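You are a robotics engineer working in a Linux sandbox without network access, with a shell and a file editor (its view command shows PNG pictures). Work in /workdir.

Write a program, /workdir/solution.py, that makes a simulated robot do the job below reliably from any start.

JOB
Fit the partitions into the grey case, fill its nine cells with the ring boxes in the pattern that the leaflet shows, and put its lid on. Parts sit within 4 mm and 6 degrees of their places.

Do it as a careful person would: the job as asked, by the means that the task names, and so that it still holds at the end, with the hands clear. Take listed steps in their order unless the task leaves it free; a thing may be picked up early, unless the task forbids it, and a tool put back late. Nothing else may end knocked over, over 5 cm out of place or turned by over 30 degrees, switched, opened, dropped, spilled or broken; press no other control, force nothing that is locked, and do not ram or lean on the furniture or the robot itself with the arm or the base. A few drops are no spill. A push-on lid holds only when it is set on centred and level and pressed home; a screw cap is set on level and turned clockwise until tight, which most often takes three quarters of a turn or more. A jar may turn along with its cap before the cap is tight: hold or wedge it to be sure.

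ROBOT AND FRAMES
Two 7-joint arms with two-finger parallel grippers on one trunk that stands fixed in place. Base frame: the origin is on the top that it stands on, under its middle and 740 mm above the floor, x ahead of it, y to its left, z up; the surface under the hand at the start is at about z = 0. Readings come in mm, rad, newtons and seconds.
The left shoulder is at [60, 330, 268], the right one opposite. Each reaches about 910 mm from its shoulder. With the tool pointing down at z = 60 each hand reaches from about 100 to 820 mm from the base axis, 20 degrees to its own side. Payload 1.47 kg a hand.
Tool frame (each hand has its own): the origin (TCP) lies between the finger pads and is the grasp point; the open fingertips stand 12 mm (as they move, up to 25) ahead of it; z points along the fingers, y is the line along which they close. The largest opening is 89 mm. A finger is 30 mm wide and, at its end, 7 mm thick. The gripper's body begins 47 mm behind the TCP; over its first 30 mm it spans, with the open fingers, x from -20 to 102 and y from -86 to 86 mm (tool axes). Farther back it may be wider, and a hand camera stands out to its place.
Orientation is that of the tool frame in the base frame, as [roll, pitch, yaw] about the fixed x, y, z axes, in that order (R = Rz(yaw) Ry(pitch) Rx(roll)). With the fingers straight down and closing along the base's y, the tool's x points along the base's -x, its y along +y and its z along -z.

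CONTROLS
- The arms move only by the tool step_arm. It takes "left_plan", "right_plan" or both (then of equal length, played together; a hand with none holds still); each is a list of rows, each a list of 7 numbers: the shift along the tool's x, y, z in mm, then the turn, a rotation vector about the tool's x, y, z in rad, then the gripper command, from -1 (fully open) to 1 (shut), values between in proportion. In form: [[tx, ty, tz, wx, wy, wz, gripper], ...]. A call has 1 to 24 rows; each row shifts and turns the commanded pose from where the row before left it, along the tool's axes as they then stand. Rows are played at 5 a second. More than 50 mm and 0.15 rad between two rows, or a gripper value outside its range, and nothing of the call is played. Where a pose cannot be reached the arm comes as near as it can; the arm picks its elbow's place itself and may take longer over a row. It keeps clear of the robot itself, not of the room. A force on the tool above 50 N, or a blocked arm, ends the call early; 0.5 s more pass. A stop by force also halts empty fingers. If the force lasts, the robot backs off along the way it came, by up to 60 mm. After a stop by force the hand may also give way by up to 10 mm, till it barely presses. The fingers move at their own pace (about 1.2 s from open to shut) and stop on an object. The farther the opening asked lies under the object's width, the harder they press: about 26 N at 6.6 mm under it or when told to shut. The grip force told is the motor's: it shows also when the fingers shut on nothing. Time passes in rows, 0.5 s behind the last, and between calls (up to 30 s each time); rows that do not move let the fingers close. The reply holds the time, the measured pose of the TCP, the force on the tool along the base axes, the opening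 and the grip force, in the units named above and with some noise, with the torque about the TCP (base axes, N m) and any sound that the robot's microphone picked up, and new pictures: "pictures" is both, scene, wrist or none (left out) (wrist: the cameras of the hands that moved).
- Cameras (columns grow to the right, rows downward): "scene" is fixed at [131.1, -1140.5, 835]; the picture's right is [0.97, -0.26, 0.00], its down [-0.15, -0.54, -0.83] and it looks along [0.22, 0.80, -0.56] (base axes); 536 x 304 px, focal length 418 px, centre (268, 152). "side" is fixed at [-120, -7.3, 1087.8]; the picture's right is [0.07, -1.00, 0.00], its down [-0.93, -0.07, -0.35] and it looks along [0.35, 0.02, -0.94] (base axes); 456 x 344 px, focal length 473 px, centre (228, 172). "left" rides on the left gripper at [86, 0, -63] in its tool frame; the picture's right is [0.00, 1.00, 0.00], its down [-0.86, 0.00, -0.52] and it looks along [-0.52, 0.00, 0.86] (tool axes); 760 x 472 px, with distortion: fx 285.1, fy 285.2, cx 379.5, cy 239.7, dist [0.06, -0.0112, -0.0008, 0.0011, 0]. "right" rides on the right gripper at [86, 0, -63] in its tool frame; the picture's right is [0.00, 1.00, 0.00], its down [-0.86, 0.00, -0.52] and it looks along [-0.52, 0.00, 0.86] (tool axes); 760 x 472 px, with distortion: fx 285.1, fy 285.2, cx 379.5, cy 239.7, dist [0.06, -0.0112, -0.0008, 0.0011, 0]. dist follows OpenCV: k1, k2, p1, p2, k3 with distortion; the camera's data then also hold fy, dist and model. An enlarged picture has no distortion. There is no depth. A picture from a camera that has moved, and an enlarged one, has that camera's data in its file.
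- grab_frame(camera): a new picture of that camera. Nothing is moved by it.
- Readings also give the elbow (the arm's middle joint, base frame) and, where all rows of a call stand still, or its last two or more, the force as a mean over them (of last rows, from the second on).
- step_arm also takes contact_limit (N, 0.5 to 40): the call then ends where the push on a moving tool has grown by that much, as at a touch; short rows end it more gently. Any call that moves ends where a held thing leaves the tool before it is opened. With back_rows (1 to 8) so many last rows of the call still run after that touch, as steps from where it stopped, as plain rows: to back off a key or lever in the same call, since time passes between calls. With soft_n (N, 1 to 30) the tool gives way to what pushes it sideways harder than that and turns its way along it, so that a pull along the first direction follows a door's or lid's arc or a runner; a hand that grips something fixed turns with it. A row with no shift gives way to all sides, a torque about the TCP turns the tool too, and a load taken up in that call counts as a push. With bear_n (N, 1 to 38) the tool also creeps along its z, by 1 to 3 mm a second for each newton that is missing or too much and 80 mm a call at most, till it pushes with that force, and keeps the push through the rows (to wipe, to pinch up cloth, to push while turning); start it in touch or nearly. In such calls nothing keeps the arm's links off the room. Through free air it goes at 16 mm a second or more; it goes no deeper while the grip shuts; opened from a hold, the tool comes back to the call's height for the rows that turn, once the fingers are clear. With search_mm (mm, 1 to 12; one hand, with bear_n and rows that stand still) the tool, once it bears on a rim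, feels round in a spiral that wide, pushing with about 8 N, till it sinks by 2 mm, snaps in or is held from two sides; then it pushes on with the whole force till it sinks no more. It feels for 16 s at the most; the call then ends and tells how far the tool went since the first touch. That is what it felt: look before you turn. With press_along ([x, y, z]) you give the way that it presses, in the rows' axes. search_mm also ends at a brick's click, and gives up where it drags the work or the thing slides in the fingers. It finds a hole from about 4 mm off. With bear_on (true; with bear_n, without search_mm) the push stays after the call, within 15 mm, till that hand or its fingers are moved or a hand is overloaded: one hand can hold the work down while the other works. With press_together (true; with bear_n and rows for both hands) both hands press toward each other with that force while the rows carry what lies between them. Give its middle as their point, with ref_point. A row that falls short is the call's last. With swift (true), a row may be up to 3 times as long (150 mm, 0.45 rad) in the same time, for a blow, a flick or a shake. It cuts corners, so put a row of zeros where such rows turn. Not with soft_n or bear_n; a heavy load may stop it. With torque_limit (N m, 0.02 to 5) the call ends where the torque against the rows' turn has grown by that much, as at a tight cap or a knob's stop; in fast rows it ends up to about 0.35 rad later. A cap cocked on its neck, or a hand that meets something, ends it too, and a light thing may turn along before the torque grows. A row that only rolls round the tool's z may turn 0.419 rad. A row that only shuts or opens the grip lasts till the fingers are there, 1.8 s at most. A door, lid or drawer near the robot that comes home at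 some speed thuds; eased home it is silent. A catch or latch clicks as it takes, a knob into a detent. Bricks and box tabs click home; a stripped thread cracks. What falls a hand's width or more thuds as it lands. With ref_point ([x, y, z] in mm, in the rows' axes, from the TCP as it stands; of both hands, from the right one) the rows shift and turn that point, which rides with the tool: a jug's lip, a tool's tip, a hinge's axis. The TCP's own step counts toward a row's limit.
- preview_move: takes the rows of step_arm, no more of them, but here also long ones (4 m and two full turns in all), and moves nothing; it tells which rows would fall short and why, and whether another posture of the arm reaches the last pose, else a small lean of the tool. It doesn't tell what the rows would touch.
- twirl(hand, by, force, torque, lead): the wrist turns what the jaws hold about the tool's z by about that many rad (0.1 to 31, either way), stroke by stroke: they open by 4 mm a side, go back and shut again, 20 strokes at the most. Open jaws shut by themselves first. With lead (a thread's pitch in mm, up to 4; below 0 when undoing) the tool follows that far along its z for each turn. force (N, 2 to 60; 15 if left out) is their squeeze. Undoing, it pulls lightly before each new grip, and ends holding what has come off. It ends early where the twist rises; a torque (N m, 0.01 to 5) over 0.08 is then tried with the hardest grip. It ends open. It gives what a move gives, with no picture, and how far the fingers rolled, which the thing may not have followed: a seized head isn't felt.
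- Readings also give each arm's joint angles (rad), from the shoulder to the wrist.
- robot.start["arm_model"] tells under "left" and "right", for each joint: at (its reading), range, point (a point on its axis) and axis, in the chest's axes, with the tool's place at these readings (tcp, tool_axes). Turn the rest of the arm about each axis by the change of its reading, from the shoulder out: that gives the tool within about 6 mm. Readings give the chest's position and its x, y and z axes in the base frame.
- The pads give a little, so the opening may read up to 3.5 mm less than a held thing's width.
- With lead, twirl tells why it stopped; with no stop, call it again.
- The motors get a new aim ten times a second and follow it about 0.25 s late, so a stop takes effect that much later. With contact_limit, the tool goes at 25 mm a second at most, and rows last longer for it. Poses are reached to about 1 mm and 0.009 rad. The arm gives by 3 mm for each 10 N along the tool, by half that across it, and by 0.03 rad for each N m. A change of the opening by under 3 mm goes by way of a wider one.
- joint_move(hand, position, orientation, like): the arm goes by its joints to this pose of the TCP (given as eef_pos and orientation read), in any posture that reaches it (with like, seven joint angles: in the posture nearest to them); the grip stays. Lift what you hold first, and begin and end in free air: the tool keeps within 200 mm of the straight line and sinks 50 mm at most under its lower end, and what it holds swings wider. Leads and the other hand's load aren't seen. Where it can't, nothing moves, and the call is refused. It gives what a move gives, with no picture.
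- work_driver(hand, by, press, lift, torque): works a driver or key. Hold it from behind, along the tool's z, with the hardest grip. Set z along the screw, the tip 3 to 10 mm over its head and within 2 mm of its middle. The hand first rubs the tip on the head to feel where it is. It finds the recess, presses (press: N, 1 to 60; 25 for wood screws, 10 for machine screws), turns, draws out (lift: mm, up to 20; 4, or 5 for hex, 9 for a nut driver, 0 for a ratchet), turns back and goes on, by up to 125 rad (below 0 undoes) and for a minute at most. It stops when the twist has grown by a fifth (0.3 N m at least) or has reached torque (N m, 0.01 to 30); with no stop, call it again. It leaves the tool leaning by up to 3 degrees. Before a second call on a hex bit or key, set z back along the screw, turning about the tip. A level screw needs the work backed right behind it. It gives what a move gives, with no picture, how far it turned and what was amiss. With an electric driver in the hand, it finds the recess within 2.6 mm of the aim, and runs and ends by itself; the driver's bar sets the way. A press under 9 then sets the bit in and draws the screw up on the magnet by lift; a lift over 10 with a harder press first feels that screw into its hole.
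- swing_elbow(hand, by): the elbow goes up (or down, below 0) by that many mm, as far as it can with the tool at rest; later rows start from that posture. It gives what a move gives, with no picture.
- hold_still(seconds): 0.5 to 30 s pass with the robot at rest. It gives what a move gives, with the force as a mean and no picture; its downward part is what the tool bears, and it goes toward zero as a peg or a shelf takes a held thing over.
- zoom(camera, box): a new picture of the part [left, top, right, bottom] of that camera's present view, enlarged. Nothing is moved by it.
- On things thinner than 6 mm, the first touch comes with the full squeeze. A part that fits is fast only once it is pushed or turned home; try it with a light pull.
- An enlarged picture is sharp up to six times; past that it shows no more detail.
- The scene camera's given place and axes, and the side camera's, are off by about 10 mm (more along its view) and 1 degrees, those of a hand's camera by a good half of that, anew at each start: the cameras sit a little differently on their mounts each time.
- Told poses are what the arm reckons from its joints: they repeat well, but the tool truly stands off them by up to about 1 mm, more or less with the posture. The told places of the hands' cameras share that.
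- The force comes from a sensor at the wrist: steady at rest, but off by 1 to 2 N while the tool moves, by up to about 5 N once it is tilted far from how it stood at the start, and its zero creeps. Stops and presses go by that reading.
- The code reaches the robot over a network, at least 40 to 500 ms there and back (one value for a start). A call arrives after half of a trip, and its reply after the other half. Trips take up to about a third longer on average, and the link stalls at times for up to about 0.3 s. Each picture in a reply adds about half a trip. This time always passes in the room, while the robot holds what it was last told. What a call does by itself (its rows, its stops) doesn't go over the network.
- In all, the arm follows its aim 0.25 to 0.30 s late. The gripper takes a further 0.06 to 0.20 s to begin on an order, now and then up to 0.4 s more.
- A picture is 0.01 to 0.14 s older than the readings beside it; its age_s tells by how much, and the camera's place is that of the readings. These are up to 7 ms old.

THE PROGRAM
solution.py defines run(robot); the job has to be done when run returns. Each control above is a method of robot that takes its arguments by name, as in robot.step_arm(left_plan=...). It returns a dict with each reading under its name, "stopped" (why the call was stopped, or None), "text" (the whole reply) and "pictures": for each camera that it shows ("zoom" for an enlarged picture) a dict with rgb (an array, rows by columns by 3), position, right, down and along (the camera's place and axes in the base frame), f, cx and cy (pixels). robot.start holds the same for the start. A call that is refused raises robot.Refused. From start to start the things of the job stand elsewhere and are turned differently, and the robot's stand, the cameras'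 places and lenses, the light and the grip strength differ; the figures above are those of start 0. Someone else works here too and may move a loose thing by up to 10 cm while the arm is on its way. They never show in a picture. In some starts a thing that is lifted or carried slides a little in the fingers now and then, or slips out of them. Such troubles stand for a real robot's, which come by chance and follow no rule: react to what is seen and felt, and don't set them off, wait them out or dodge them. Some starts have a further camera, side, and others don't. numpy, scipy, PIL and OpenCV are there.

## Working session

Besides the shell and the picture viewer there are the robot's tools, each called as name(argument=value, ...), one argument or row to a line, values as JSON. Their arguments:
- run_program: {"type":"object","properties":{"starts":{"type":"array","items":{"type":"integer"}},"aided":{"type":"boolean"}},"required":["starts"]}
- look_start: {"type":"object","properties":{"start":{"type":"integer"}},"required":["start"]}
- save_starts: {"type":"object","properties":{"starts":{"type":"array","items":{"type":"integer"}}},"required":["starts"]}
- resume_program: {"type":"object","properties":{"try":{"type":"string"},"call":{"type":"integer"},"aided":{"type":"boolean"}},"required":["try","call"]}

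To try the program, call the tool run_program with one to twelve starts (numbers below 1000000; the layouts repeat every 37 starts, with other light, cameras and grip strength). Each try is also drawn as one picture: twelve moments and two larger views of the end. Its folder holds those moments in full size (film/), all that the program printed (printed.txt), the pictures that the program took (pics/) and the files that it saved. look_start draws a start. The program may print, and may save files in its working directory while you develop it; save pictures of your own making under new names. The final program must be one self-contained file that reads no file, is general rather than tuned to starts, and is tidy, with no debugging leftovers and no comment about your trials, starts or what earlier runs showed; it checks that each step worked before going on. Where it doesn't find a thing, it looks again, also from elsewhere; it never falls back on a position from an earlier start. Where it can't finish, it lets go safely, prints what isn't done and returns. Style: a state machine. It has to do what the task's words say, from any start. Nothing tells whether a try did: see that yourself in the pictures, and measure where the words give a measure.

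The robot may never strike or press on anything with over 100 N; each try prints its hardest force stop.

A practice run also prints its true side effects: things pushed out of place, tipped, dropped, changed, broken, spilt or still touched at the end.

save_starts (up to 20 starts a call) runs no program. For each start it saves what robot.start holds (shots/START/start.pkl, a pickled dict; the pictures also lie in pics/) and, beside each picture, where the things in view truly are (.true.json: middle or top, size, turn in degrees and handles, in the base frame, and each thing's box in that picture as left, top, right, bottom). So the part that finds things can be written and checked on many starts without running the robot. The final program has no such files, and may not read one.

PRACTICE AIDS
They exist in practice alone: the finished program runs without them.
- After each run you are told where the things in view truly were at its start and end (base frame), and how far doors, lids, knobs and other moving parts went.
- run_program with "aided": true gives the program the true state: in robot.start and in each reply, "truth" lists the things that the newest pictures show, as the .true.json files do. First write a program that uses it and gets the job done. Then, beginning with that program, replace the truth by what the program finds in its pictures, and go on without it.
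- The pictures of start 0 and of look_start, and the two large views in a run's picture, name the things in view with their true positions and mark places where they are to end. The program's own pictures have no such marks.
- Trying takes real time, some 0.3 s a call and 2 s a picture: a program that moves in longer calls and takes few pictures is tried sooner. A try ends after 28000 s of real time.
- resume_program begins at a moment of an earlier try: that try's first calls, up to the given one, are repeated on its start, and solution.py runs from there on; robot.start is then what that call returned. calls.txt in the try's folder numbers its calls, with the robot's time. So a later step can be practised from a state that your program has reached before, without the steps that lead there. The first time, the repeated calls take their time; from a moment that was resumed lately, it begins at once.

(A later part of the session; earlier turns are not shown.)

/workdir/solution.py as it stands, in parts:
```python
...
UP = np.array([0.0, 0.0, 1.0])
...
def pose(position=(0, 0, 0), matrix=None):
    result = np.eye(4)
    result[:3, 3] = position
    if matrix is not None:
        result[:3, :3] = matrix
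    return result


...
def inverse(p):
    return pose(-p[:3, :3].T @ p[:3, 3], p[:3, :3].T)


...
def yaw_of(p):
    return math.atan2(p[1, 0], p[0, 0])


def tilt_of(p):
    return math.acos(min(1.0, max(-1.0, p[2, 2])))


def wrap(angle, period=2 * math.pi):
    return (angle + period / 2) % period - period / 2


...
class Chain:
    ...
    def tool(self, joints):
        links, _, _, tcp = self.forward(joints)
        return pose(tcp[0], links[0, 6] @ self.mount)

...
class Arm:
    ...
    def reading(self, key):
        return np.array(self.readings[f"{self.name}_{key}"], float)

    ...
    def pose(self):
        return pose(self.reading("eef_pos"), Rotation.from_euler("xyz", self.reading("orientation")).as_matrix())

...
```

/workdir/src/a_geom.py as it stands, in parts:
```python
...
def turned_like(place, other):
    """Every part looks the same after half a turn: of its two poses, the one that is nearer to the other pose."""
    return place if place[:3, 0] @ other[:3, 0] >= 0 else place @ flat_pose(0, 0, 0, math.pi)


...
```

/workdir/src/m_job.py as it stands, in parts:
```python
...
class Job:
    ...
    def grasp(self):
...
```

```bash
cd /workdir; cat src/j_boxes.py src/k_flat.py src/l_survey.py
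```

```text
# ---------------------------------------------------------------- finding ring boxes

PRINT_FRAME = 21.5, 14.5
PRINT_DIAMOND = np.array([(5.8, 0, 20), (0, 6.8, 20), (-5.8, 0, 20), (0, -6.8, 20)])


def ink(colour):
    """A cue that is high on the print: gold on the dark boxes, brown on the pale ones."""
    return mix(-0.5, -0.5, 0) if colour in ("cream", "yellow") else mix(0.5, 0.5, 0)


def box_print(colour, scale=1.0):
    frame = ring(rectangle(*PRINT_FRAME, HALF["box"][2]) * scale, ink(colour), spacing=3.5, thin=True)
    return frame + ring(PRINT_DIAMOND * scale, ink(colour), spacing=2.0)


def fit_held_box(view, colour, start, loose):
    """The pose of a box between the fingers, which squeeze it a little, by its outline and its print; or None."""
    scale, pressed = np.ones(3), np.abs(view.tool[:3, 1] @ start[:3, :2]).argmax()
    scale[pressed] = np.clip(view.width / (2 * HALF["box"][pressed]), 0.95, 1)
    border = functools.partial(outline, (HALF["box"] - (0.5, 0.5, 0)) * scale, of(colour))

    def model(eye):
        return border(eye) + box_print(colour, scale) * int(eye[2] - HALF["box"][2] > 0.2 * np.linalg.norm(eye))

    fit = Fit([view], model, Fit([view], border, start, loose, (22, 10)).pose, loose, (5, 3, 2))
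    return fit.pose if fit.quality(25, within=2) > 0.5 else None


def box_colour(view, place):
    angles = np.linspace(0, 2 * math.pi, 24, endpoint=False)
    around = np.column_stack([10.5 * np.cos(angles), 10.5 * np.sin(angles), np.full(24, HALF["box"][2])])
    colours, clear = view.sample(apply(place, around))
    if clear.mean() < 0.5:
        return None
    middle = np.median(colours[clear], 0)
    return max(BOX_COLOURS, key=lambda colour: share(middle, colour, *["grey"] * (colour == "cream")))


def diamonds(view, sheet, top):
    """Small spots that are lighter or darker than the even ground round them, at the height top."""
    level, = sheet.layers([view], top, lambda rgb: np.log(rgb[..., 0] + rgb[..., 1] + 20))
    radius = np.linalg.norm(Sheet((0, 0, 0), 12, sheet.step).points, axis=2)
    spot, band = (1.0 * mask / mask.sum() for mask in (radius < 3.5, (radius > 8.5) & (radius < 12)))
    ground = cv2.filter2D(level, -1, band)
    rough = np.sqrt(np.abs(cv2.filter2D(level * level, -1, band) - ground * ground))
    score = (np.abs(cv2.filter2D(level, -1, spot) - ground) - 1.5 * rough) * (ground > 3)
    for row, column in sheet.peaks(score, 0.08, 25)[:40]:
        near = slice(max(0, row - 5), row + 6), slice(max(0, column - 5), column + 6)
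        weights = np.abs(level[near] - ground[row, column])
        weights = np.maximum(weights - 0.5 * weights.max(), 0)[..., None]
        yield (sheet.points[near] * weights).sum((0, 1)) / weights.sum() + UP * top


def find_boxes(view, sheet, level):
    """Upright boxes with their middle near that level: a diamond, and round it the printed frame at some turn and height."""
    boxes, top = [], level + HALF["box"][2]
    yaws, heights = np.radians(np.arange(0, 180, 3)), top + np.array([0, -7, 7, 15, 24])
    frame = np.array([np.vstack([edge.points + shift * edge.out for edge in box_print("red")[:4]])
                      for shift in (0, -2.5, 2.5)]) * (1, 1, 0)
    turned = np.einsum("yij,lpj->lypi", turns(2, yaws), frame)
    for spot in diamonds(view, sheet, top):
        colour = box_colour(view, pose(spot - UP * HALF["box"][2]))
        if colour is None:
            continue
        tops = np.array([place_on_level(view, pose(spot), z) for z in heights])
        colours, clear = view.sample(turned[:, None] + tops[:, None, None])
        on, inside, outside = ink(colour)(colours)
        score = (np.clip(on - np.maximum(inside, outside), 0, 12) * clear.all(0)).mean(2)
        height, turn = np.unravel_index(score.argmax(), score.shape)
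        if score.max() > 2:
            start = flat_pose(*tops[height] - UP * HALF["box"][2], yaws[turn])
            fit = Fit([view], lambda eye: box_print(colour), start, (4, 4, 8, 0.03, 0.03, 0.1), (4, 3, 2))
            if fit.quality(36) > 0.7:
                boxes.append(Part("box", fit.pose, colour))
    return boxes


# ---------------------------------------------------------------- finding partitions and the lid

LID_FRAME, RIBBON_HALF = 16.5, 7.0
LIT_CARD = mix(1, 0, -0.6)


def any_card(rgb):
    return np.minimum(rgb[..., 0] - rgb[..., 2], 40) * share(rgb, "card", "cream")


def is_end(edge):
    return abs(edge.along[0]) < 0.5


def fit_partition(view, kind, start, loose):
    """The pose of a partition that is seen from near, or None: first across, then along by its nearer end."""
    half = HALF[kind]
    model = functools.partial(outline, half, any_card)
    place = Fit([view], model, start, np.r_[0, loose[1:]], (22, 10, 5)).pose
    eye = apply(inverse(place), view.eye)[0]
    along = np.sign(eye) * (half[0] + np.arange(-20, 20, 0.5))
    colours, clear = view.sample(apply(place, [(x, 0, half[2] * np.sign(half[0] - abs(eye))) for x in along]))
    end = along[np.cumsum((any_card(colours) - 10) * clear).argmax()]
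    fit = Fit([view], model, place @ pose((end - np.sign(eye) * half[0], 0, 0)), loose, (5, 3))
    return fit.pose if fit.quality(20, within=2) > 0.6 and fit.support(is_end)[0] >= 2 else None


def fit_seated_partition(view, kind, seat):
    """The pose of a partition in its slots, seen from the side; either end may have stayed up on the rim."""
    half = HALF[kind]
    slope = math.asin((CASE_RIM - CASE_FLOOR) / (2 * half[0]))
    starts = [seat @ pose(UP * half[0] * abs(math.sin(angle)), rot((0, angle, 0))) for angle in (0, slope, -slope)]
    fits = [Fit([view], functools.partial(outline, half, any_card), start, (1, 0.5, 3, 0, 0.03, 0.003), (6, 3)) for start in starts]
    best = max(fits, key=lambda fit: fit.quality(30))
    return best.pose if best.quality(30) > 0.5 else None


def card_lines(view, sheet, level):
    """Thin lines of card at the height of a partition's top, as (score, kind, pose of the partition)."""
    bright, card = sheet.layers([view], level + HALF["long"][2], LIT_CARD, lambda rgb: share(rgb, "card", "cream"))
    ridge = cv2.morphologyEx(cv2.GaussianBlur(bright, (0, 0), 0.6), cv2.MORPH_TOPHAT, np.ones((7, 7))) * card
    lines = cv2.HoughLines((ridge > 9).astype(np.uint8), 1, math.pi / 360, int(90 / sheet.step))
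    along = np.arange(-np.hypot(*ridge.shape), np.hypot(*ridge.shape), 0.5)
    for distance, angle in [] if lines is None else lines[:150, 0]:
        cells = np.outer(along, (-math.sin(angle), math.cos(angle))) + distance * np.array([math.cos(angle), math.sin(angle)])
        profile = cv2.remap(ridge, cells[None].astype(np.float32), None, cv2.INTER_LINEAR)[0]
        profile = np.minimum(profile, 10) + 0.05 * profile - 5
        for kind in ("long", "short"):
            score = np.convolve(profile, np.ones(int(4 * HALF[kind][0] / sheet.step)), "same") * sheet.step / 2
            column, row = cells[score.argmax()]
            yield score.max(), kind, flat_pose(*sheet.points[0, 0] + (row * sheet.step, column * sheet.step, level), -angle)


def find_partitions(view, sheet, level):
    """Upright partitions, with their middle at that level, that are seen steeply and with both ends free."""
    parts, tried = [], []
    for score, kind, place in sorted(card_lines(view, sheet, level), key=lambda line: -line[0]):
        if score < 500 or any((np.abs(apply(inverse(other), place[:3, 3])[:2]) < (120, 14)).all() for other in tried):
            continue
        tried.append(place)
        beyond = apply(place, [(side * (HALF[kind][0] + gap), 0, HALF[kind][2]) for side in (1, -1) for gap in (0, 7, 14)])
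        if view.sample(beyond)[1].all() and view.steepness(beyond).min() > 0.5 and view.steepness(place[:3, 3]) > 0.8:
            fit = Fit([view], lambda eye: ring(rectangle(*HALF[kind]), LIT_CARD), place, (5, 3, 0, 0, 0, 0.03), (5, 3, 2))
            if fit.quality(66, within=2) > 0.6:
                parts.append(Part(kind, fit.pose))
    return parts


@functools.cache
def lid_top():
    half = HALF["lid"]
    edges = ring(rectangle(*half), None, spacing=7) + ring(rectangle(*(half - (LID_FRAME, LID_FRAME, 0))), None, spacing=7)
    for side, end in itertools.product((1, -1), repeat=2):
        edges.append(Edge((side * RIBBON_HALF, end * 25, half[2]), (side * RIBBON_HALF, end * half[1], half[2]),
                          (side, 0, 0), mix(1, -1, 0), spacing=4))
    return edges + [Edge((-RIBBON_HALF, end * half[1], half[2]), (RIBBON_HALF, end * half[1], half[2]), (0, end, 0),
                         mix(1, -1, 0), spacing=3) for end in (1, -1)]


def fit_lid(view, start, loose, reaches=(20, 12, 6, 3, 2)):
    fit = Fit([view], lambda eye: lid_top(), start, loose, reaches)
    return fit.pose if fit.quality(150) > 0.6 else None


def find_lid(view, sheet, level):
    """The lid, bow up, with its middle at that level: a red ribbon across a grey frame."""
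    half = HALF["lid"]
    red, grey = sheet.layers([view], level + half[2], lambda rgb: share(rgb, "red"), signed(lambda rgb: share(rgb, "grey")))
    patches = [(red, 1.0, [(0, 0, RIBBON_HALF, half[1])]),
               (red, -1.0, [(side * 22, end * 60, 6, 28) for side in (1, -1) for end in (1, -1)]),
               (grey, 0.5, frame_patch(half[0] - LID_FRAME, half[1] - LID_FRAME, LID_FRAME))]
    for _, place in sheet.match(patches, np.radians(np.arange(0, 180, 4)), 0.65, 150)[:2]:
        place = fit_lid(view, raised(place, level), (8, 8, 5, 0.02, 0.02, 0.06), (10, 6, 3, 2))
        if place is not None:
            return [Part("lid", place)]
    return []


# ---------------------------------------------------------------- looking over the table

def resting(view, place, half, level):
    """The pose of a part whose top was measured, put right by knowing that it stands level at that height."""
    if abs(place[2, 3] - level) > 4 + np.linalg.norm(place[:3, 3] - view.eye) / 50 or tilt_of(place) > 0.07:
        return place
    return levelled(pose(place_on_level(view, place @ pose(UP * half[2]), level + half[2]), place[:3, :3]), level)


def partition_level(view, table, place):
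    """How high a partition's middle is: it stands in the case, in the wooden rack or on the table."""
    if table.in_case(place[:3, 3]):
        return CASE_FLOOR + HALF["long"][2]
    beside = apply(levelled(place, RACK_BED), [[(x, y, 0) for x in range(-60, 61, 10)] for y in (-14, -7, 7, 14)])
    colours, clear = view.sample(beside)
    return HALF["long"][2] + RACK_BED * bool((share(colours, "wood") * clear).mean(1).max() > 0.4)


def parts_in(view, table, centre, half, kinds):
    """The parts of those kinds that stand within a square on the table."""
    centre, found = centre * (1, 1, 0), []
    if "box" in kinds:
        found += find_boxes(view, Sheet(centre, half, 1.5), HALF["box"][2])
    if "lid" in kinds:
        found += find_lid(view, Sheet(centre, half + 100, 4.0), HALF["lid"][2])
    for part in found:
        part.pose = resting(view, part.pose, part.half, part.half[2] + CASE_FLOOR * table.in_case(part.pose[:3, 3]))
    if "long" in kinds or "short" in kinds:
        for part in find_partitions(view, Sheet(centre, half + 100, 1.5), RACK_BED + HALF["long"][2]):
            level = partition_level(view, table, part.pose)
            part.pose = levelled(pose(place_on_level(view, raised(part.pose, part.half[2]), level + part.half[2]),
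                                      part.pose[:3, :3]), level)
            found += [] if table.in_case(part.pose[:3, 3]) else [part]
    for part in found:
        part.seen_from = np.linalg.norm(part.pose[:3, 3] - view.eye)
    return [part for part in found if not hidden(view.eye, raised(part.pose, part.half[2])[None, :3, 3], table.leaflet_blocks())[0]]


class Survey:
    """Keeps track of where on the table a missing part could still be."""

    def __init__(self, table):
        self.table = table
        self.sheet = Sheet((400, table.case[1, 3] + 60, 20), (400, 540), 10.0)
        self.unseen = np.ones(self.sheet.points.shape[:2])
        self.promise = np.ones_like(self.unseen)
        self.coarseness = np.full_like(self.unseen, 1000.0)
        self.colours = np.zeros(self.sheet.points.shape, np.float32)

    def near(self, point, radius):
        return np.linalg.norm((self.sheet.points - point)[..., :2], axis=2) < radius

    def note(self, view):
        points = self.sheet.points
        colours, clear = view.sample(points)
        clear &= ~hidden(view.eye, points.reshape(-1, 3), self.table.leaflet_blocks()).reshape(clear.shape)
        coarseness = np.linalg.norm(points - view.eye, axis=2) / np.maximum(view.steepness(points), 0.1)
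        better = clear & (coarseness < self.coarseness)
        self.coarseness[better], self.colours[better] = coarseness[better], colours[better]
        self.unseen[clear & (coarseness < 700)] = 0

    def suspect(self, point):
        """Something was lost or moved near this point."""
        near = self.near(point, 130)
        self.unseen[near], self.promise[near], self.coarseness[near] = 6, 1, 1000
        self.unseen[self.near(point, 60)] = 30

    def next_spot(self, seat):
        """The most promising spot: one with the part's colour that no known thing explains, or one not seen yet."""
        materials = {"box": (seat.colour,), "lid": ("red",)}.get(seat.kind, ("card", "wood"))
        cells = np.concatenate([self.sheet.points, np.zeros(self.unseen.shape + (1,))], 2)[:, :, None] * (1, 1, 0, 1)
        known = self.table.things()[1:] + self.table.walls() + self.table.stands()
        hint = 25 * share(self.colours, *materials) + 1 - bare_table(self.colours)
        worth = self.unseen + hint * (self.coarseness < 1000) * (block_gap(cells, known) > 25)
        worth *= self.promise * (block_gap(cells, self.table.walls() + self.table.stands()) > 15)
        spot = self.sheet.points[np.unravel_index(cv2.GaussianBlur(worth, (0, 0), 5).argmax(), worth.shape)]
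        self.promise[self.near(spot, 110)] *= 0.03
        return spot
```

```bash
cd /workdir; cat src/m_job.py; cat dev.py tools.py
```

```text
# ---------------------------------------------------------------- the job

ALL_ROUND = np.radians(np.arange(0, 360, 45))
CLEARANCE = 9.0
IN_HOLDER = np.array([3.0, 3.0, 1.5, 0.004, 0.004, 0.01])


class Job:
    """The state machine. Each state is a method that gives the next one; after a Trouble, recover takes over."""

    def __init__(self, robot):
        readings = dict(robot.start)
        self.robot = robot
        self.arms = [Arm(robot, name, readings) for name in ("right", "left")]  # the one in use comes first
        self.table = Table()
        self.survey = None
        self.room_views = []
        self.seat, self.transfer = None, None
        self.held = None  # the pose of the part in the hand, in the tool frame
        self.shunned = []
        self.searches = 0
        self.troubles = 0

    def run(self):
        state = self.find_case
        while state is not None:
            try:
                state = state()
            except (Trouble, self.robot.Refused) as trouble:
                print(f"{state.__name__}: {trouble}")
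                self.troubles += 1
                state = self.recover if self.troubles < 40 else self.finish
                if self.troubles > 43:
                    break
        left = [str(seat) for seat in self.table.seats if seat.part is None]
        print("Not done: " + "; ".join(left) if left else "The case is packed and its lid is on.")

    # ------------------------------------------------------------ what the states use

    @property
    def arm(self):
        return self.arms[0]

    def use(self, arm):
        """Gets the other arm out of the way."""
        self.arms.sort(key=lambda other: other is not arm)
        self.park(self.arms[1])

    def park(self, arm):
        if np.abs(arm.joints - arm.parking).max() > 0.3:
            self.travel(arm, arm.parking)

    def travel(self, arm, joints):
        carried = self.transfer.part if self.held is not None else None
        for retry in range(4):
            space = space_for(arm, self.arms[self.arm is arm], self.table, without=carried)
            way = space.route(arm.joints, joints, retry) or []
            try:
                for leg in [leg for a, b in zip([arm.joints] + way, way) for leg in arm.legs(a, b)]:
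                    if not arm.joint_move(leg):
                        raise Trouble(f"the {arm.name} arm was stopped on its way")
                    if np.abs(arm.joints - leg).max() > 0.5:
                        break
            except self.robot.Refused:
                continue
            if apart(arm.pose, arm.chain.tool(joints))[0] < 10:
                return
        raise Trouble(f"no way was found for the {arm.name} arm")

    def look(self):
        return View(self.robot.grab_frame(camera=self.arm.name)["pictures"][self.arm.name], self.arm)

    def look_from_above(self, point, heights=(240, 170, 320), arms=None):
        """A view of the point by the arm that gets there more easily; None if neither does."""
        for height in heights:
            options = [(*viewpoint(arm, other, self.table, point, height, ALL_ROUND), arm)
                       for arm, other in itertools.permutations(self.arms) if arm in (arms or self.calibrated)]
            cost, joints, arm = min(options, key=lambda option: option[0] + 2 * (option[2] is not self.arm))
            if joints is not None:
                self.use(arm)
                self.travel(arm, joints)
                return self.look()
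        return None

    @property
    def calibrated(self):
        return [arm for arm in self.arms if arm.calibrated]

    def note_room(self, views):
        """Finds the walls and the leaflet; views of a calibrated camera count for more."""
        self.room_views += views
        doubt = [0 if view.arm.calibrated else 1 for view in self.room_views]
        self.table.reach = np.max([table_reach(view) - 20 * less for view, less in zip(self.room_views, doubt)], 0)
        feet = [(*find_leaflet(view, self.table.reach[0]), less) for view, less in zip(self.room_views, doubt)]
        self.table.leaflet = max(feet, key=lambda foot: foot[0] * (1 - 0.15 * foot[2]))[1]

    def note_parts(self, view, kinds=tuple(HALF)):
        self.survey.note(view)
        self.table.reach = np.maximum(self.table.reach, table_reach(view))
        return self.table.note(parts_in(view, self.table, view.eye, min(520, 1.5 * view.eye[2]), kinds))

    def note_case(self, view, blocks=()):
        """Measures the case anew where enough of its rim shows."""
        tall = [block for part in self.table.parts if part.kind == "box" for block in part.blocks]
        fit = Fit([view], case_edges, self.table.case, IN_HOLDER, (7, 3, 2), tall + list(blocks))
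        if fit.quality(25) > 0.6:
            self.table.set_case(levelled(fit.pose @ pose(UP * CASE_RIM), 0))
        return fit.quality(25) > 0.6

    def measure(self, view, part, near=True):
        """The pose of a part that should stand where it was last seen, or None."""
        if part.kind == "box":
            found = [box for box in find_boxes(view, Sheet(part.pose[:3, 3] * (1, 1, 0), 35, 1.5), part.pose[2, 3])
                     if box.colour == part.colour and apart(box.pose, part.pose)[0] < 25]
            if not found:
                return None
            place = resting(view, found[0].pose, part.half, part.half[2] + CASE_FLOOR * self.table.in_case(part.pose[:3, 3]))
        elif part.kind == "lid":
            place = fit_lid(view, part.pose, (5, 5, 5, 0.03, 0.03, 0.03))
            place = None if place is None else resting(view, place, part.half, part.half[2])
        else:
            place = fit_partition(view, part.kind, part.pose, (4, 3, 0, 0, 0, 0.02))
        return None if place is None else turned_like(place, part.pose)

    def measure_held(self, view):
        """The pose of the part in the hand: it can have slid along the pads and turned between them."""
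        part, expected = self.transfer.part, view.tool @ self.held
        closing = np.abs(view.tool[:3, 1] @ expected[:3, :3]) > 0.7
        loose = np.r_[np.where(closing, 1.0, 4.0), np.where(closing, 0.06, 0.012)]
        if part.kind == "box":
            return fit_held_box(view, part.colour, expected, loose)
        if part.kind == "lid":
            return fit_lid(view, expected, loose)
        return fit_partition(view, part.kind, expected, (4, 1, 0, 0, 0, 0.015))

    def check_grip(self):
        if abs(self.arm.width - self.transfer.grasp.width + 0.5) > min(4.0, 0.6 * self.transfer.grasp.width):
            raise Trouble(f"the {self.transfer.part} is not between the fingers")

    def shun(self):
        self.shunned.append((self.arm, self.transfer.origin @ self.transfer.grasp.local))

    def goal(self):
        """Where the part in the hand is to go, by the newest measure of the case."""
        return turned_like(self.table.case @ self.seat.local, self.transfer.goal)

    def tool_for(self, place):
        return place @ inverse(self.held)

    def lower(self, *places, limit):
        """Takes the held part through the poses and on till it is felt to stand; tells how high above the last it is."""
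        self.arm.glide(*map(self.tool_for, places), self.tool_for(raised(places[-1], -5)), step=4, contact_limit=limit)
        self.check_grip()
        return (self.arm.pose @ self.held)[2, 3] - places[-1][2, 3]

    def let_go(self):
        arm, transfer = self.arm, self.transfer
        if self.held is not None:
            transfer.part.pose = arm.pose @ self.held
        self.held, arm.load = None, arm.load[:0]
        arm.grip(transfer.grasp.release)
        arm.glide(raised(arm.aim, 60), step=15)

    def in_place(self, seat, place):
        off = inverse(self.table.case @ seat.local) @ turned_like(place, self.table.case @ seat.local)
        slack = 1.0 if seat.tries < 3 else 1.3
        return (np.linalg.norm(off[:2, 3]) < 2.9 * slack and abs(off[2, 3]) < 3.0 * slack
                and abs(yaw_of(off)) < 0.075 * slack and tilt_of(off) < (0.07 if seat.kind == "box" else 0.025) * slack)

    # ------------------------------------------------------------ states: getting to know the table

    def find_case(self):
        views = [View(self.robot.start["pictures"][arm.name], arm) for arm in self.arms]
        self.note_room(views)
        fit = find_case(views)
        for x, y in ((330, 0), (330, 300), (330, -250), (330, 520), (520, 150), (150, 150)):
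            if fit is None:
                view = self.look_from_above(np.array([x, y, 0.0]), (360, 420), self.arms)
                if view is not None:
                    self.note_room([view])
                    fit = find_case([view])
        if fit is None:
            print("The case was not found.")
            return self.finish
        self.table.set_case(fit.start)
        self.survey = Survey(self.table)
        return self.calibrate

    def calibrate(self):
        """Each camera looks at the case from several sides to learn how it truly sits on its hand."""
        for arm in [arm for arm in self.arms if not arm.calibrated]:
            middle = self.table.case[:3, 3] + UP * CASE_RIM
            views, fits = [], []
            for yaw, aside, height in ((0, -85, 260), (0, 85, 260), (math.pi / 2, 0, 235), (-math.pi / 2, 0, 235)):
                other = self.arms[self.arm is arm]
                cost, joints = viewpoint(arm, other, self.table, middle, height, yaw + np.array([0, -0.35, 0.35]), aside)
                if joints is not None:
                    self.use(arm)
                    self.travel(arm, joints)
                    views.append(self.look())
                    fits += [fit for fit in [find_case(views[-1:])] if fit is not None]
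            if len(fits) >= 3 - (self.troubles > 2):
                joint = calibrate(fits)
                arm.calibrated = joint.quality(150) > 0.7
                if arm.calibrated:
                    self.table.set_case(joint.pose)
                    self.note_room(views[:2])
                    for view in views:
                        self.note_parts(view)
                else:
                    arm.mount_error = np.zeros(6)
        if not self.calibrated:
            raise Trouble("no camera got enough views of the case")
        return self.choose

    def search(self):
        self.searches += 1
        view = self.look_from_above(self.survey.next_spot(self.seat))
        if view is not None:
            self.note_parts(view)
        return self.choose

    # ------------------------------------------------------------ states: one part

    def choose(self):
        """Plans the next part of the leaflet's first unfinished step."""
        open_seats = [seat for seat in self.table.seats if seat.part is None]
        if not open_seats:
            return self.finish
        step = [seat for seat in open_seats if seat.step == open_seats[0].step]
        for self.seat in sorted(step, key=lambda seat: seat.tries // 3):
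            self.transfer = None
            loose = [part for part in self.table.parts if self.seat.takes(part) and not self.table.seat_of(part)]
            goal = self.table.case @ self.seat.local
            for part in [part for part in loose if apart(part.pose, goal)[0] < 28] or loose:
                limit = self.transfer.cost if self.transfer else math.inf
                self.transfer = best_transfer(self.arms, self.table, part, both_ways(goal), self.shunned, limit) or self.transfer
            if self.transfer and self.seat.tries < 9:
                return self.inspect if self.seat.kind == "lid" else self.approach
            if len(loose) < sum(seat.takes(self.seat) for seat in open_seats) and self.searches < 16:
                return self.search
        return self.finish

    def inspect(self):
        """Before the lid goes on: are all nine boxes still in their places?"""
        self.use(self.transfer.arm)
        unchecked = [seat for seat in self.table.seats if seat.kind == "box"]
        for height in (170, 230):
            view = self.look_from_above(self.table.case[:3, 3] + UP * CASE_RIM, (height, 290), [self.arm]) if unchecked else None
            if view is not None:
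                self.note_case(view)
                for seat in list(unchecked):
                    place = self.measure(view, seat.part)
                    if place is not None:
                        unchecked.remove(seat)
                        seat.part.pose = place
                        seat.part = seat.part if self.in_place(seat, place) else None
        for seat in unchecked:
            self.survey.suspect(seat.part.pose[:3, 3])
            self.table.forget(seat.part)
        return self.approach if all(seat.part for seat in self.table.seats if seat.kind != "lid") else self.choose

    def approach(self):
        """Goes over the part and makes sure of where it and its neighbours stand."""
        transfer, part = self.transfer, self.transfer.part
        self.use(transfer.arm)
        if abs(self.arm.opening - transfer.grasp.opening) > 0.5:
            self.arm.grip(transfer.grasp.opening)
        self.travel(self.arm, transfer.over_part)
        view = self.look()
        place = self.measure(view, part)
        seen = self.note_parts(view, ("box", part.kind) if place is None else ("box",))
        if place is None:
            if part not in seen:
                self.survey.suspect(part.pose[:3, 3])
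                self.table.forget(part)
            self.seat.tries += 1
            raise Trouble(f"the {part} is not where it was")
        part.pose, part.seen_from = place, np.linalg.norm(place[:3, 3] - view.eye)
        distance, angle = apart(place, transfer.origin)
        pick, grasp = place @ transfer.grasp.local, transfer.grasp
        if distance > 10 or angle > 0.15 or finger_gap(pick, (grasp.opening, grasp.width), self.table.things(part)) < 0.5:
            return self.choose
        return self.reach

    def reach(self):
        """Lowers the open fingers round the part, and looks whether it is still there."""
        arm, part = self.arm, self.transfer.part
        self.seat.tries += 1
        pick = part.pose @ self.transfer.grasp.local
        if not arm.glide(raised(pick, 40), pick, step=10, contact_limit=6):
            if not arm.readings["stopped"]:
                self.shun()
            raise Trouble(f"the fingers did not get down to the {part}")
        view = self.look()
        place = fit_held_box(view, part.colour, part.pose, (3, 3, 0, 0, 0, 0.05)) if part.kind == "box" else self.measure(view, part)
        if place is None and self.seat.tries < 3 or place is not None and not np.allclose(apart(place, part.pose), 0, atol=(3.5, 0.1)):
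            raise Trouble(f"the {part} is no longer between the fingers")
        part.pose = part.pose if place is None else place
        return self.grasp

    def grasp(self):
        arm, transfer = self.arm, self.transfer
        arm.grip(0)
        self.check_grip()
        transfer.origin = transfer.part.pose
        self.held = transfer.grasp.squared(inverse(arm.pose) @ transfer.part.pose)
        arm.load = moved_balls(self.held, block_balls(transfer.part.half))
        lifted = arm.glide(raised(arm.aim, 62), step=10, contact_limit=15)
        self.check_grip()
        if not lifted:
            self.shun()
            raise Trouble(f"the {transfer.part} did not come up freely")
        return self.carry

    def carry(self):
        self.travel(self.arm, self.transfer.over_goal)
        self.check_grip()
        return self.line_up

    def line_up(self):
        """Holds the part just over its place and measures both in one picture, till they are in line."""
        part = self.transfer.part
        height = {"box": 43, "lid": 25}.get(part.kind, CASE_RIM - CASE_FLOOR) + CLEARANCE
        for _ in range(3):
            hover = self.tool_for(raised(self.goal(), height))
            if not self.arm.glide(hover, step=10, contact_limit=6):
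                self.check_grip()
                self.shun()
                raise Trouble(f"the {part} could not be brought over its place")
            view = self.look()
            place = self.measure_held(view)
            if place is not None:
                self.held = inverse(view.tool) @ place
            part.pose = view.tool @ self.held
            if part.kind != "lid":
                self.note_case(view, part.blocks)
            if np.allclose(apart(self.tool_for(raised(self.goal(), height)), hover), 0, atol=(5, 0.06)):
                break
        return {"box": self.set_box, "lid": self.set_lid}.get(part.kind, self.set_partition)

    def set_partition(self):
        """One end goes in first, clear of its wall; pushed toward that wall, the other end clears its own."""
        half, goal = self.transfer.part.half, self.goal()
        low_end = 1 if self.seat.tries % 2 else -1

        def entry(along, height, slope):
            return goal @ pose((low_end * along, 0, height - half[2]), rot((0, low_end * slope / half[0], 0))) @ pose(UP * half[2])

        rim = CASE_RIM - CASE_FLOOR
        gap = self.lower(entry(-1.4, rim + CLEARANCE, 4.5), entry(-1.4, rim - 1, 4.5), entry(0.7, rim - 1, 4.5),
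                         entry(0.7, rim - 7, 0), entry(0, rim - 10, 0), goal, limit=8)
        for along in (0, 1.5, -1.5):
            if 3 < gap < rim - 6:
                gap = self.lower(entry(along, gap + 1, 0), entry(along, gap - 6, 0), goal, limit=10)
        if gap >= rim - 6:
            return self.try_again
        return self.release

    def set_box(self):
        return self.release if self.lower(raised(self.goal(), 30), self.goal(), limit=5) < 6 else self.try_again

    def set_lid(self):
        return self.release if self.lower(raised(self.goal(), 18), self.goal(), limit=16) < 3 else self.try_again

    def try_again(self):
        """The part stopped short of its place: up again, still held, for a new look."""
        self.seat.tries += 1
        if self.seat.tries % 4 == 0:
            raise Trouble(f"the {self.transfer.part} does not go into its place")
        self.arm.glide(raised(self.arm.aim, 20), step=10)
        return self.line_up

    def release(self):
        self.let_go()
        return self.verify

    def verify(self):
        """Looks whether the part sits in its place; if not, it is taken up again from where it is."""
        part, goal = self.transfer.part, self.goal()
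        part.pose = goal
        if part.kind in ("long", "short"):
            aside = (self.table.case[:3, 3] - goal[:3, 3]) * (1, 1, 0)
            self.arm.glide(shifted(self.arm.aim, 60 * aside / np.linalg.norm(aside)), step=20)
        view = self.look()
        if part.kind != "lid":
            self.note_case(view)
        place = self.measure(view, part) if part.kind in ("box", "lid") else fit_seated_partition(view, part.kind, self.goal())
        if place is None:
            self.survey.suspect(goal[:3, 3])
            self.table.forget(part)
            raise Trouble(f"the {part} is not to be seen in its place")
        part.pose = place
        if not self.in_place(self.seat, place):
            raise Trouble(f"the {part} does not sit right")
        self.seat.part, self.searches = part, 0
        return self.choose

    # ------------------------------------------------------------ states: trouble, and the end

    def recover(self):
        """Frees the hand: a part that is still held goes back to where it was taken from."""
        if self.survey is None or not self.calibrated:
            return self.calibrate if self.survey else self.find_case
        arm, transfer = self.arm, self.transfer
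        if self.held is not None and arm.width < 0.4 * transfer.grasp.width:
            self.survey.suspect(arm.pose[:3, 3])
            if np.linalg.norm((arm.pose @ self.held - transfer.origin)[:2, 3]) > 15:
                self.table.forget(transfer.part)
            transfer.part.pose, self.held, arm.load = transfer.origin, None, arm.load[:0]
        if self.held is not None:
            self.put_back()
        elif arm.pose[2, 3] < 100:
            if transfer is not None and arm.opening < transfer.grasp.width:
                arm.grip(transfer.grasp.opening)
            arm.glide(raised(arm.aim, 125 - arm.pose[2, 3]), step=15)
        return self.choose

    def put_back(self):
        arm, transfer = self.arm, self.transfer
        if np.linalg.norm((arm.pose @ self.held - transfer.origin)[:2, 3]) > 15:
            arm.glide(raised(arm.aim, max(5, 115 - arm.pose[2, 3])), step=10)
            self.travel(arm, transfer.over_part)
        self.lower(raised(transfer.origin, min(40, (arm.pose @ self.held - transfer.origin)[2, 3])), transfer.origin, limit=5)
        self.let_go()

    def finish(self):
        if self.held is not None:
            if self.troubles > 41:
                self.lower(levelled(self.arm.pose @ self.held, self.transfer.part.half[2]), limit=5)
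                self.let_go()
            else:
                self.put_back()
        for arm in self.arms:
            self.park(arm)
        return None


def run(robot):
    Job(robot).run()
import os; os.environ['OMP_NUM_THREADS']='1'; os.environ['OPENBLAS_NUM_THREADS']='1'
from tools import *
import time,sys
src('abcdefghijklmnop',g=globals())
np.set_printoptions(precision=2,suppress=True,linewidth=200)
RUNS=['009_start0','010_start2','010_start6','010_start7','010_start15','010_start16','010_start20']
class FakeArm:
    def __init__(s,name): s.name=name; s.gains=None; s.mount_error=np.zeros(6)
def views(run,cal=True):
    arms={h:FakeArm(h) for h in ('left','right')}; L=runlog(run)
    if cal and os.path.exists(f'/workdir/runs/{run}/cal.pkl'):
        for h,m in pickle.load(open(f'/workdir/runs/{run}/cal.pkl','rb')).items(): arms[h].mount_error=m
    for r in L:
        a=arms[r['arm']]
        def mk(r=r,a=a):
            a.pose=r['tool']; a.width=r['width']; return View(dict(r['cam'],rgb=pic(r['file'])['rgb']),a)
        r['view']=mk
        if a.gains is None: mk()
    return L
def start_views(i):
    s,T=load(i); out=[]
    for h in ('left','right'):
        a=FakeArm(h); a.pose=pose(s[h+'_eef_pos'],Rotation.from_euler('xyz',s[h+'_orientation']).as_matrix()); a.width=88.8
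        out.append(View(s['pictures'][h],a))
    return out,T
def true_part(x):
    n=x['name']; c=x['centre']; a=math.radians(x['yaw'])
    if 'partition' in n: return Part(n.split()[0],flat_pose(*c,a))
    if 'ring box' in n: return Part('box',flat_pose(*c,a),n.split()[0])
    if 'window lid' in n: return Part('lid',flat_pose(c[0],c[1],c[2]-10,a))
def true_case(T):
    for x in T:
        if x['name']=='trade case': return flat_pose(*x['centre'][:2],0,math.radians(x['yaw']+90))
def u8(x): return np.clip(x,0,255).astype(np.uint8)
def tile(ims,cols,name,sc=1):
    ims=[cv2.resize(u8(i),None,fx=sc,fy=sc,interpolation=cv2.INTER_AREA if sc<1 else cv2.INTER_CUBIC) for i in ims]
    while len(ims)%cols: ims.append(ims[0]*0)
    save(name,np.vstack([np.hstack(ims[i:i+cols]) for i in range(0,len(ims),cols)]))
def draw(fit,view=None,sc=2):
    view=view or fit.views[0]
    im=cv2.resize(u8(view.rgb*1.2),None,fx=sc,fy=sc,interpolation=cv2.INTER_CUBIC)
    for v,e,pts,px,n in fit.found:
        if v is not view or not len(pts): continue
        m=view.pixels(apply(fit.pose,pts))
        for a,b in zip(m,px):
            P=lambda p:tuple(int(round(((x+.5)*sc-.5)*4)) for x in p)
            cv2.circle(im,P(a),5,(255,0,255),-1,cv2.LINE_AA,2)
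            if np.isfinite(b[0]): cv2.circle(im,P(b),5,(0,255,255),-1,cv2.LINE_AA,2)
    return im
import pickle, json, glob, numpy as np, cv2
def load(i):
    s=pickle.load(open(f'/workdir/shots/{i}/start.pkl','rb'))
    th={}
    T=[]
    for f in glob.glob(f'/workdir/shots/{i}/pics/*.true.json'):
        for t in json.load(open(f))['things']:
            k=(t['name'],tuple(t['centre']))
            if k not in th:
                th[k]=t; T.append(t)
    return s,T
def save(name,rgb):
    cv2.imwrite('/workdir/tmp/'+name, cv2.cvtColor(np.ascontiguousarray(rgb),cv2.COLOR_RGB2BGR))
def proj(cam,P):
    P=np.asarray(P,float); d=P-np.asarray(cam['position'])
    z=d@np.asarray(cam['along']); z=np.where(z<1,np.nan,z)
    x=d@np.asarray(cam['right'])/z; y=d@np.asarray(cam['down'])/z
    if 'dist' in cam:
        k1,k2,p1,p2,k3=cam['dist']; r2=x*x+y*y; r2=np.where(r2>3.2,np.nan,r2); k=1+k1*r2+k2*r2**2+k3*r2**3
        x,y=x*k+2*p1*x*y+p2*(r2+2*x*x), y*k+p1*(r2+2*y*y)+2*p2*x*y
    return np.stack([cam['f']*x+cam['cx'],cam.get('fy',cam['f'])*y+cam['cy']],-1)
def warp(cam,O,U,V,w,h):
    u,v=np.meshgrid(np.arange(w),np.arange(h))
    P=np.asarray(O)+u[...,None]*np.asarray(U)+v[...,None]*np.asarray(V)
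    q=np.nan_to_num(proj(cam,P),nan=-10).astype(np.float32)
    return cv2.remap(cam['rgb'],q[...,0],q[...,1],cv2.INTER_CUBIC)
def pic(path):
    c=json.load(open(path+'.json')); c['rgb']=cv2.cvtColor(cv2.imread(path+'.png'),cv2.COLOR_BGR2RGB)
    for k in ('position','right','down','along'): c[k]=np.array(c[k])
    return c
def runlog(run):
    import os
    d='/workdir/runs/'+run
    L=pickle.load(open(d+'/log.pkl','rb'))
    F=[(f[:-5],json.load(open(f))) for f in sorted(glob.glob(d+'/pics/*.json')) if 'true' not in f and not os.path.basename(f).startswith('000')]
    F=[f for f in F if 'zoom' not in f[0]]
    assert len(F)==len(L),(len(F),len(L))
    for r,(f,j) in zip(L,F): r['file']=f
    return L
def src(*names,g=None):
    for f in sorted(glob.glob('/workdir/src/*.py')):
        if f.split('/')[-1][0] in names[0]: exec(compile(open(f).read(),f,'exec'),g)
```

```bash
cd /workdir; cat > tail.py <<'EOF'


# ================================================================ DEV TAIL
import pickle, time, traceback
np.set_printoptions(precision=1, suppress=True, linewidth=200)
LOG = []


class Spy:
    def __init__(self, robot):
        self.robot, self.start, self.Refused = robot, robot.start, robot.Refused
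        self.truth, self.t, self.calls, self.pics = robot.start.get("truth"), 0.0, 0, 0

    def __getattr__(self, name):
        def call(**kw):
            try:
                r = getattr(self.robot, name)(**kw)
            except self.Refused as e:
                self.calls += 1
                print(f"    #{self.calls} REFUSED {name} {kw.get('hand')} {np.array(kw.get('position', []))} {str(e)[:300]}")
                raise
            self.calls += 1
            self.t = r.get("t", self.t)
            if r.get("truth") and name == "grab_frame":
                self.truth = r["truth"]
            if r.get("stopped"):
                h = kw.get("hand") or ("left" if "left_plan" in kw else "right")
                print(f"    #{self.calls} stopped {name}: {r['stopped']} pos {np.array(r[h + '_eef_pos'])} F {np.array(r[h + '_contact_force'])} w {r[h + '_grip_width']}")
            return r
        return call


def true_of(spy, part, place):
    name = {"box": f"{part.colour} ring box", "lid": "window lid"}.get(part.kind, f"{part.kind} partition")
    c = [x for x in spy.truth or [] if x["name"].startswith(name)]
    if not c or place is None:
        return "no truth" if place is not None else "NONE"
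    x = min(c, key=lambda x: np.linalg.norm(np.array(x["centre"]) - place[:3, 3]))
    d = place[:3, 3] - np.array(x["centre"]) + UP * 10 * (part.kind == "lid")
    return f"err {d} yaw {math.degrees(wrap(yaw_of(place) - math.radians(x['yaw']), math.pi)):.1f}"


def show(p):
    return "None" if p is None else f"{p[:3, 3]} yaw {math.degrees(yaw_of(p)):.1f} tilt {math.degrees(tilt_of(p)):.1f}"


class DevJob(Job):
    def look(self):
        view = super().look()
        self.robot.pics += 1
        LOG.append(dict(arm=self.arm.name, tool=view.tool, width=view.width, mount=self.arm.mount, mount_error=self.arm.mount_error.copy(),
                        gains=self.arm.gains, truth=self.robot.truth, state=self.now, call=self.robot.calls, held=self.held, case=self.table.case,
                        part=self.transfer and (self.transfer.part.kind, self.transfer.part.colour, self.transfer.part.pose), told=view.told,
                        focal=view.focal, centre=view.centre, dist=view.dist))
        print(f"    pic {len(LOG) - 1} call {self.robot.calls} tool {view.tool[:3, 3]}")
        return view

    def measure(self, view, part, *a):
        place = super().measure(view, part, *a)
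        print(f"    measure {part}: {show(place)} {true_of(self.robot, part, place)}")
        return place

    def measure_held(self, view):
        place = super().measure_held(view)
        moved = None if place is None else (inverse(view.tool @ self.held) @ place)
        print(f"    held: {show(place)} {true_of(self.robot, self.transfer.part, place)} vs expected {show(moved)}")
        return place

    def note_case(self, view, *a):
        before = self.table.case
        ok = super().note_case(view, *a)
        c = [x for x in self.robot.truth or [] if x["name"] == "trade case"]
        print(f"    case ok {ok} moved {self.table.case[:2, 3] - before[:2, 3]} {math.degrees(yaw_of(self.table.case) - yaw_of(before)):.2f}",
              f"err {self.table.case[:2, 3] - c[0]['centre'][:2]} {math.degrees(wrap(yaw_of(self.table.case) - math.radians(c[0]['yaw'] + 90), math.pi)):.2f}" if c else "")
        return ok

    def note_parts(self, view, *a):
        seen = super().note_parts(view, *a)
        bad = [f"{p} {p.pose[:3, 3]} {true_of(self.robot, p, p.pose)}" for p in seen]
        print(f"    saw {len(seen)}, known {len(self.table.parts)}" + ("\n      " + "\n      ".join(bad) if self.now in ("calibrate", "search") and bad else ""))
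        return seen

    def lower(self, *a, **k):
        gap = super().lower(*a, **k)
        print(f"    lowered: gap {gap:.1f} F {self.arm.reading('contact_force')} T {self.arm.reading('wrist_torque') * 100}")
        return gap

    def in_place(self, seat, place):
        ok = super().in_place(seat, place)
        print(f"    in_place {ok}: {show(inverse(self.table.case @ seat.local) @ turned_like(place, self.table.case @ seat.local))}")
        return ok


def logged(name):
    plain = getattr(Job, name)

    @functools.wraps(plain)
    def state(self):
        self.now, t0 = name, time.process_time()
        print(f"[{self.robot.t:.0f}s #{self.robot.calls}] {name}")
        try:
            return plain(self)
        finally:
            if name == "choose" and self.transfer:
                t = self.transfer
                print(f"    -> {self.seat}: {t.arm.name} cost {t.cost:.1f} from {show(t.part.pose)} grasp {t.grasp.local[:3, 3]} w {t.grasp.width} open {t.grasp.opening} tilt {180 - math.degrees(tilt_of(t.grasp.local)):.0f}")
            if name in ("find_case", "calibrate"):
                print(f"    case {show(self.table.case)} leaflet {show(self.table.leaflet)} reach {self.table.reach}", [(a.name, a.calibrated, a.mount_error * (1, 1, 1, 57, 57, 57)) for a in self.arms])
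            if time.process_time() - t0 > 3:
                print(f"    cpu {time.process_time() - t0:.1f}")
    return state


for _name in ("find_case calibrate search choose inspect approach reach grasp carry line_up set_partition set_box set_lid "
              "try_again release verify recover finish").split():
    setattr(DevJob, _name, logged(_name))


def run(robot):
    spy = Spy(robot)
    try:
        DevJob(spy).run()
    except Exception:
        print(traceback.format_exc())
    print(f"END t {spy.t:.0f} calls {spy.calls} pics {spy.pics} cpu {time.process_time():.0f}")
    pickle.dump(LOG, open("log2.pkl", "wb"))
EOF
cat > mkdev.sh <<'EOF'
#!/bin/bash
cd /workdir; cat src/[a-m]_*.py tail.py > solution.py; python -m pyflakes solution.py 2>/dev/null; python -c "import ast;ast.parse(open('solution.py').read())"
EOF
cat > mkfinal.sh <<'EOF'
#!/bin/bash
cd /workdir; cat src/[a-m]_*.py > solution.py; python -c "import ast;ast.parse(open('solution.py').read())"
EOF
chmod +x mkdev.sh mkfinal.sh; ./mkdev.sh; python -m pyflakes --version; python -m pylint --version; python - <<'EOF'
import ast,builtins,symtable
s=open('/workdir/solution.py').read()
g={}; exec(compile(s,'s','exec'),g)
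def walk(t):
    for x in t.get_symbols():
        if x.is_global() and x.is_referenced() and x.get_name() not in g and not hasattr(builtins,x.get_name()): print('undefined',x.get_name(),t.get_name())
    for c in t.get_children(): walk(c)
walk(symtable.symtable(s,'s','exec'))
EOF
ls runs; ls runs/010_start2 | head; ls runs/010_start2/pics | head -8
```

```text
undefined p top
undefined row top
undefined colour top
002_start1
004_start0
005_start0
006_start2
007_start0
008_start0
009_start0
010_start15
010_start16
010_start2
010_start20
010_start6
010_start7
011_start7
cal.pkl
calls.txt
film
film.png
log.pkl
pics
printed.txt
solution.py
000_left.json
000_left.png
000_right.json
000_right.png
000_scene.json
000_scene.png
000_side.json
000_side.png
python3.13: No module named pyflakes
python3.13: No module named pylint
```

run_program(
  starts=[0],
  aided=true,
)

```text
start 0: the program ran to its end; ended at 473 s after 249 calls; force stops 0; side effects: none; picture: runs/012_start0/film.png
truly, at the start (base frame, mm): long partition middle [229.0, -265.0, 17.0], turned -90.0 degrees; short partition middle [297.0, -265.0, 17.0], turned -90.0 degrees; long partition middle [263.0, -265.0, 17.0], turned -90.0 degrees; short partition middle [331.0, -265.0, 17.0], turned -90.0 degrees; red ring box middle [192.0, 100.0, 20.0], turned 158.0 degrees; green ring box middle [206.0, 307.0, 20.0], turned 88.0 degrees; blue ring box middle [192.0, 10.0, 20.0], turned 109.0 degrees; cream ring box middle [381.0, 315.0, 20.0], turned -24.0 degrees; yellow ring box middle [405.0, 183.0, 20.0], turned -91.0 degrees; cream ring box middle [503.0, 338.0, 20.0], turned -121.0 degrees; blue ring box middle [161.0, 209.0, 20.0], turned -24.0 degrees; green ring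 box middle [187.0, -70.0, 20.0], turned -120.0 degrees; red ring box middle [335.0, 399.0, 20.0], turned -38.0 degrees; window lid middle [498.0, -299.0, 24.0], turned 5.0 degrees; trade case middle [365.0, -10.0, 13.0], turned -90.0 degrees; case leaflet middle [578.0, 47.0, 133.0], turned -89.0 degrees
truly, at the end (base frame, mm): long partition middle [338.0, -11.0, 14.0], turned -90.0 degrees; short partition middle [366.0, 23.0, 14.0], turned 0.0 degrees; long partition middle [394.0, -11.0, 14.0], turned -90.0 degrees; short partition middle [366.0, -45.0, 14.0], turned 0.0 degrees; red ring box middle [310.0, 57.0, 23.0], turned 90.0 degrees; green ring box middle [313.0, -10.0, 23.0], turned 90.0 degrees; blue ring box middle [423.0, 56.0, 23.0], turned 90.0 degrees; cream ring box middle [367.0, 57.0, 23.0], turned -90.0 degrees; yellow ring box middle [368.0, -9.0, 23.0], turned -91.0 degrees; cream ring box middle [369.0, -79.0, 23.0], turned -90.0 degrees; blue ring box middle [311.0, -80.0, 23.0], turned -90.0 degrees; green ring box middle [423.0, -13.0, 23.0], turned -90.0 degrees; red ring box middle [424.0, -79.0, 23.0], turned -90.0 degrees; window lid middle [498.0, -299.0, 24.0], turned 5.0 degrees
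s far along as the tool got pos [313.8  -9.3  58.3] F [0.  0.9 0.6] w 48.0
reach: the fingers did not get down to the green ring box
[442s #235] recover
[444s #236] choose
    -> green ring box at (-56, 0) in the case: right cost 3.3 from [313. -10.  23.] yaw 90.2 tilt 0.0 grasp [ 0.   0.  29.5] w 40.0 open 48.0 tilt 0
[444s #236] approach
    pic 67 call 238 tool [314.3 -10.5 128.5]
    measure green ring box: [313.2  -9.8  23. ] yaw 90.2 tilt 0.0 err [0.2 0.2 0. ] yaw 0.2
    saw 8, known 14
[445s #238] reach
    #239 stopped step_arm: stopped in row 8 (right hand): the force on the tool changed by as much as was asked; the commanded pose now lies on the row's line, as far along as the tool got pos [312.8  -9.5  58.3] F [0.  0.3 0.5] w 48.0
reach: the fingers did not get down to the green ring box
[450s #239] recover
[452s #240] choose
    -> green ring box at (-56, 0) in the case: right cost 3.3 from [313.2  -9.8  23. ] yaw 90.2 tilt 0.0 grasp [ 0.   0.  29.5] w 40.0 open 48.0 tilt 0
[452s #240] approach
    pic 68 call 242 tool [313.8 -10.7 128.9]
    measure green ring box: [313.2  -9.8  23. ] yaw 90.1 tilt 0.0 err [0.2 0.2 0. ] yaw 0.1
    saw 8, known 14
[453s #242] reach
    #243 stopped step_arm: stopped in row 8 (right hand): the force on the tool changed by as much as was asked; the commanded pose now lies on the row's line, as far along as the tool got pos [313.2  -9.4  58.3] F [-0.3 -0.3  0.6] w 48.0
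reach: the fingers did not get down to the green ring box
[458s #243] recover
[459s #244] choose
    -> green ring box at (-56, 0) in the case: right cost 3.3 from [313.2  -9.8  23. ] yaw 90.1 tilt 0.0 grasp [ 0.   0.  29.5] w 40.0 open 48.0 tilt 0
[459s #244] approach
    pic 69 call 246 tool [314.1 -10.3 128.6]
    measure green ring box: [313.1  -9.7  23. ] yaw 90.1 tilt 0.0 err [0.1 0.3 0. ] yaw 0.1
    saw 8, known 14
[460s #246] reach
    #247 stopped step_arm: stopped in row 8 (right hand): the force on the tool changed by as much as was asked; the commanded pose now lies on the row's line, as far along as the tool got pos [313.9  -9.5  58. ] F [-0.3  0.6  0.6] w 48.0
reach: the fingers did not get down to the green ring box
[465s #247] recover
[467s #248] choose
    -> green ring box at (-56, 0) in the case: right cost 3.4 from [313.1  -9.7  23. ] yaw 90.1 tilt 0.0 grasp [ 0.   0.  29.5] w 40.0 open 48.0 tilt 0
[467s #248] finish
Not done: green ring box at (-56, 0) in the case; lid at (0, 0) in the case
END t 473 calls 249 pics 70 cpu 43
```

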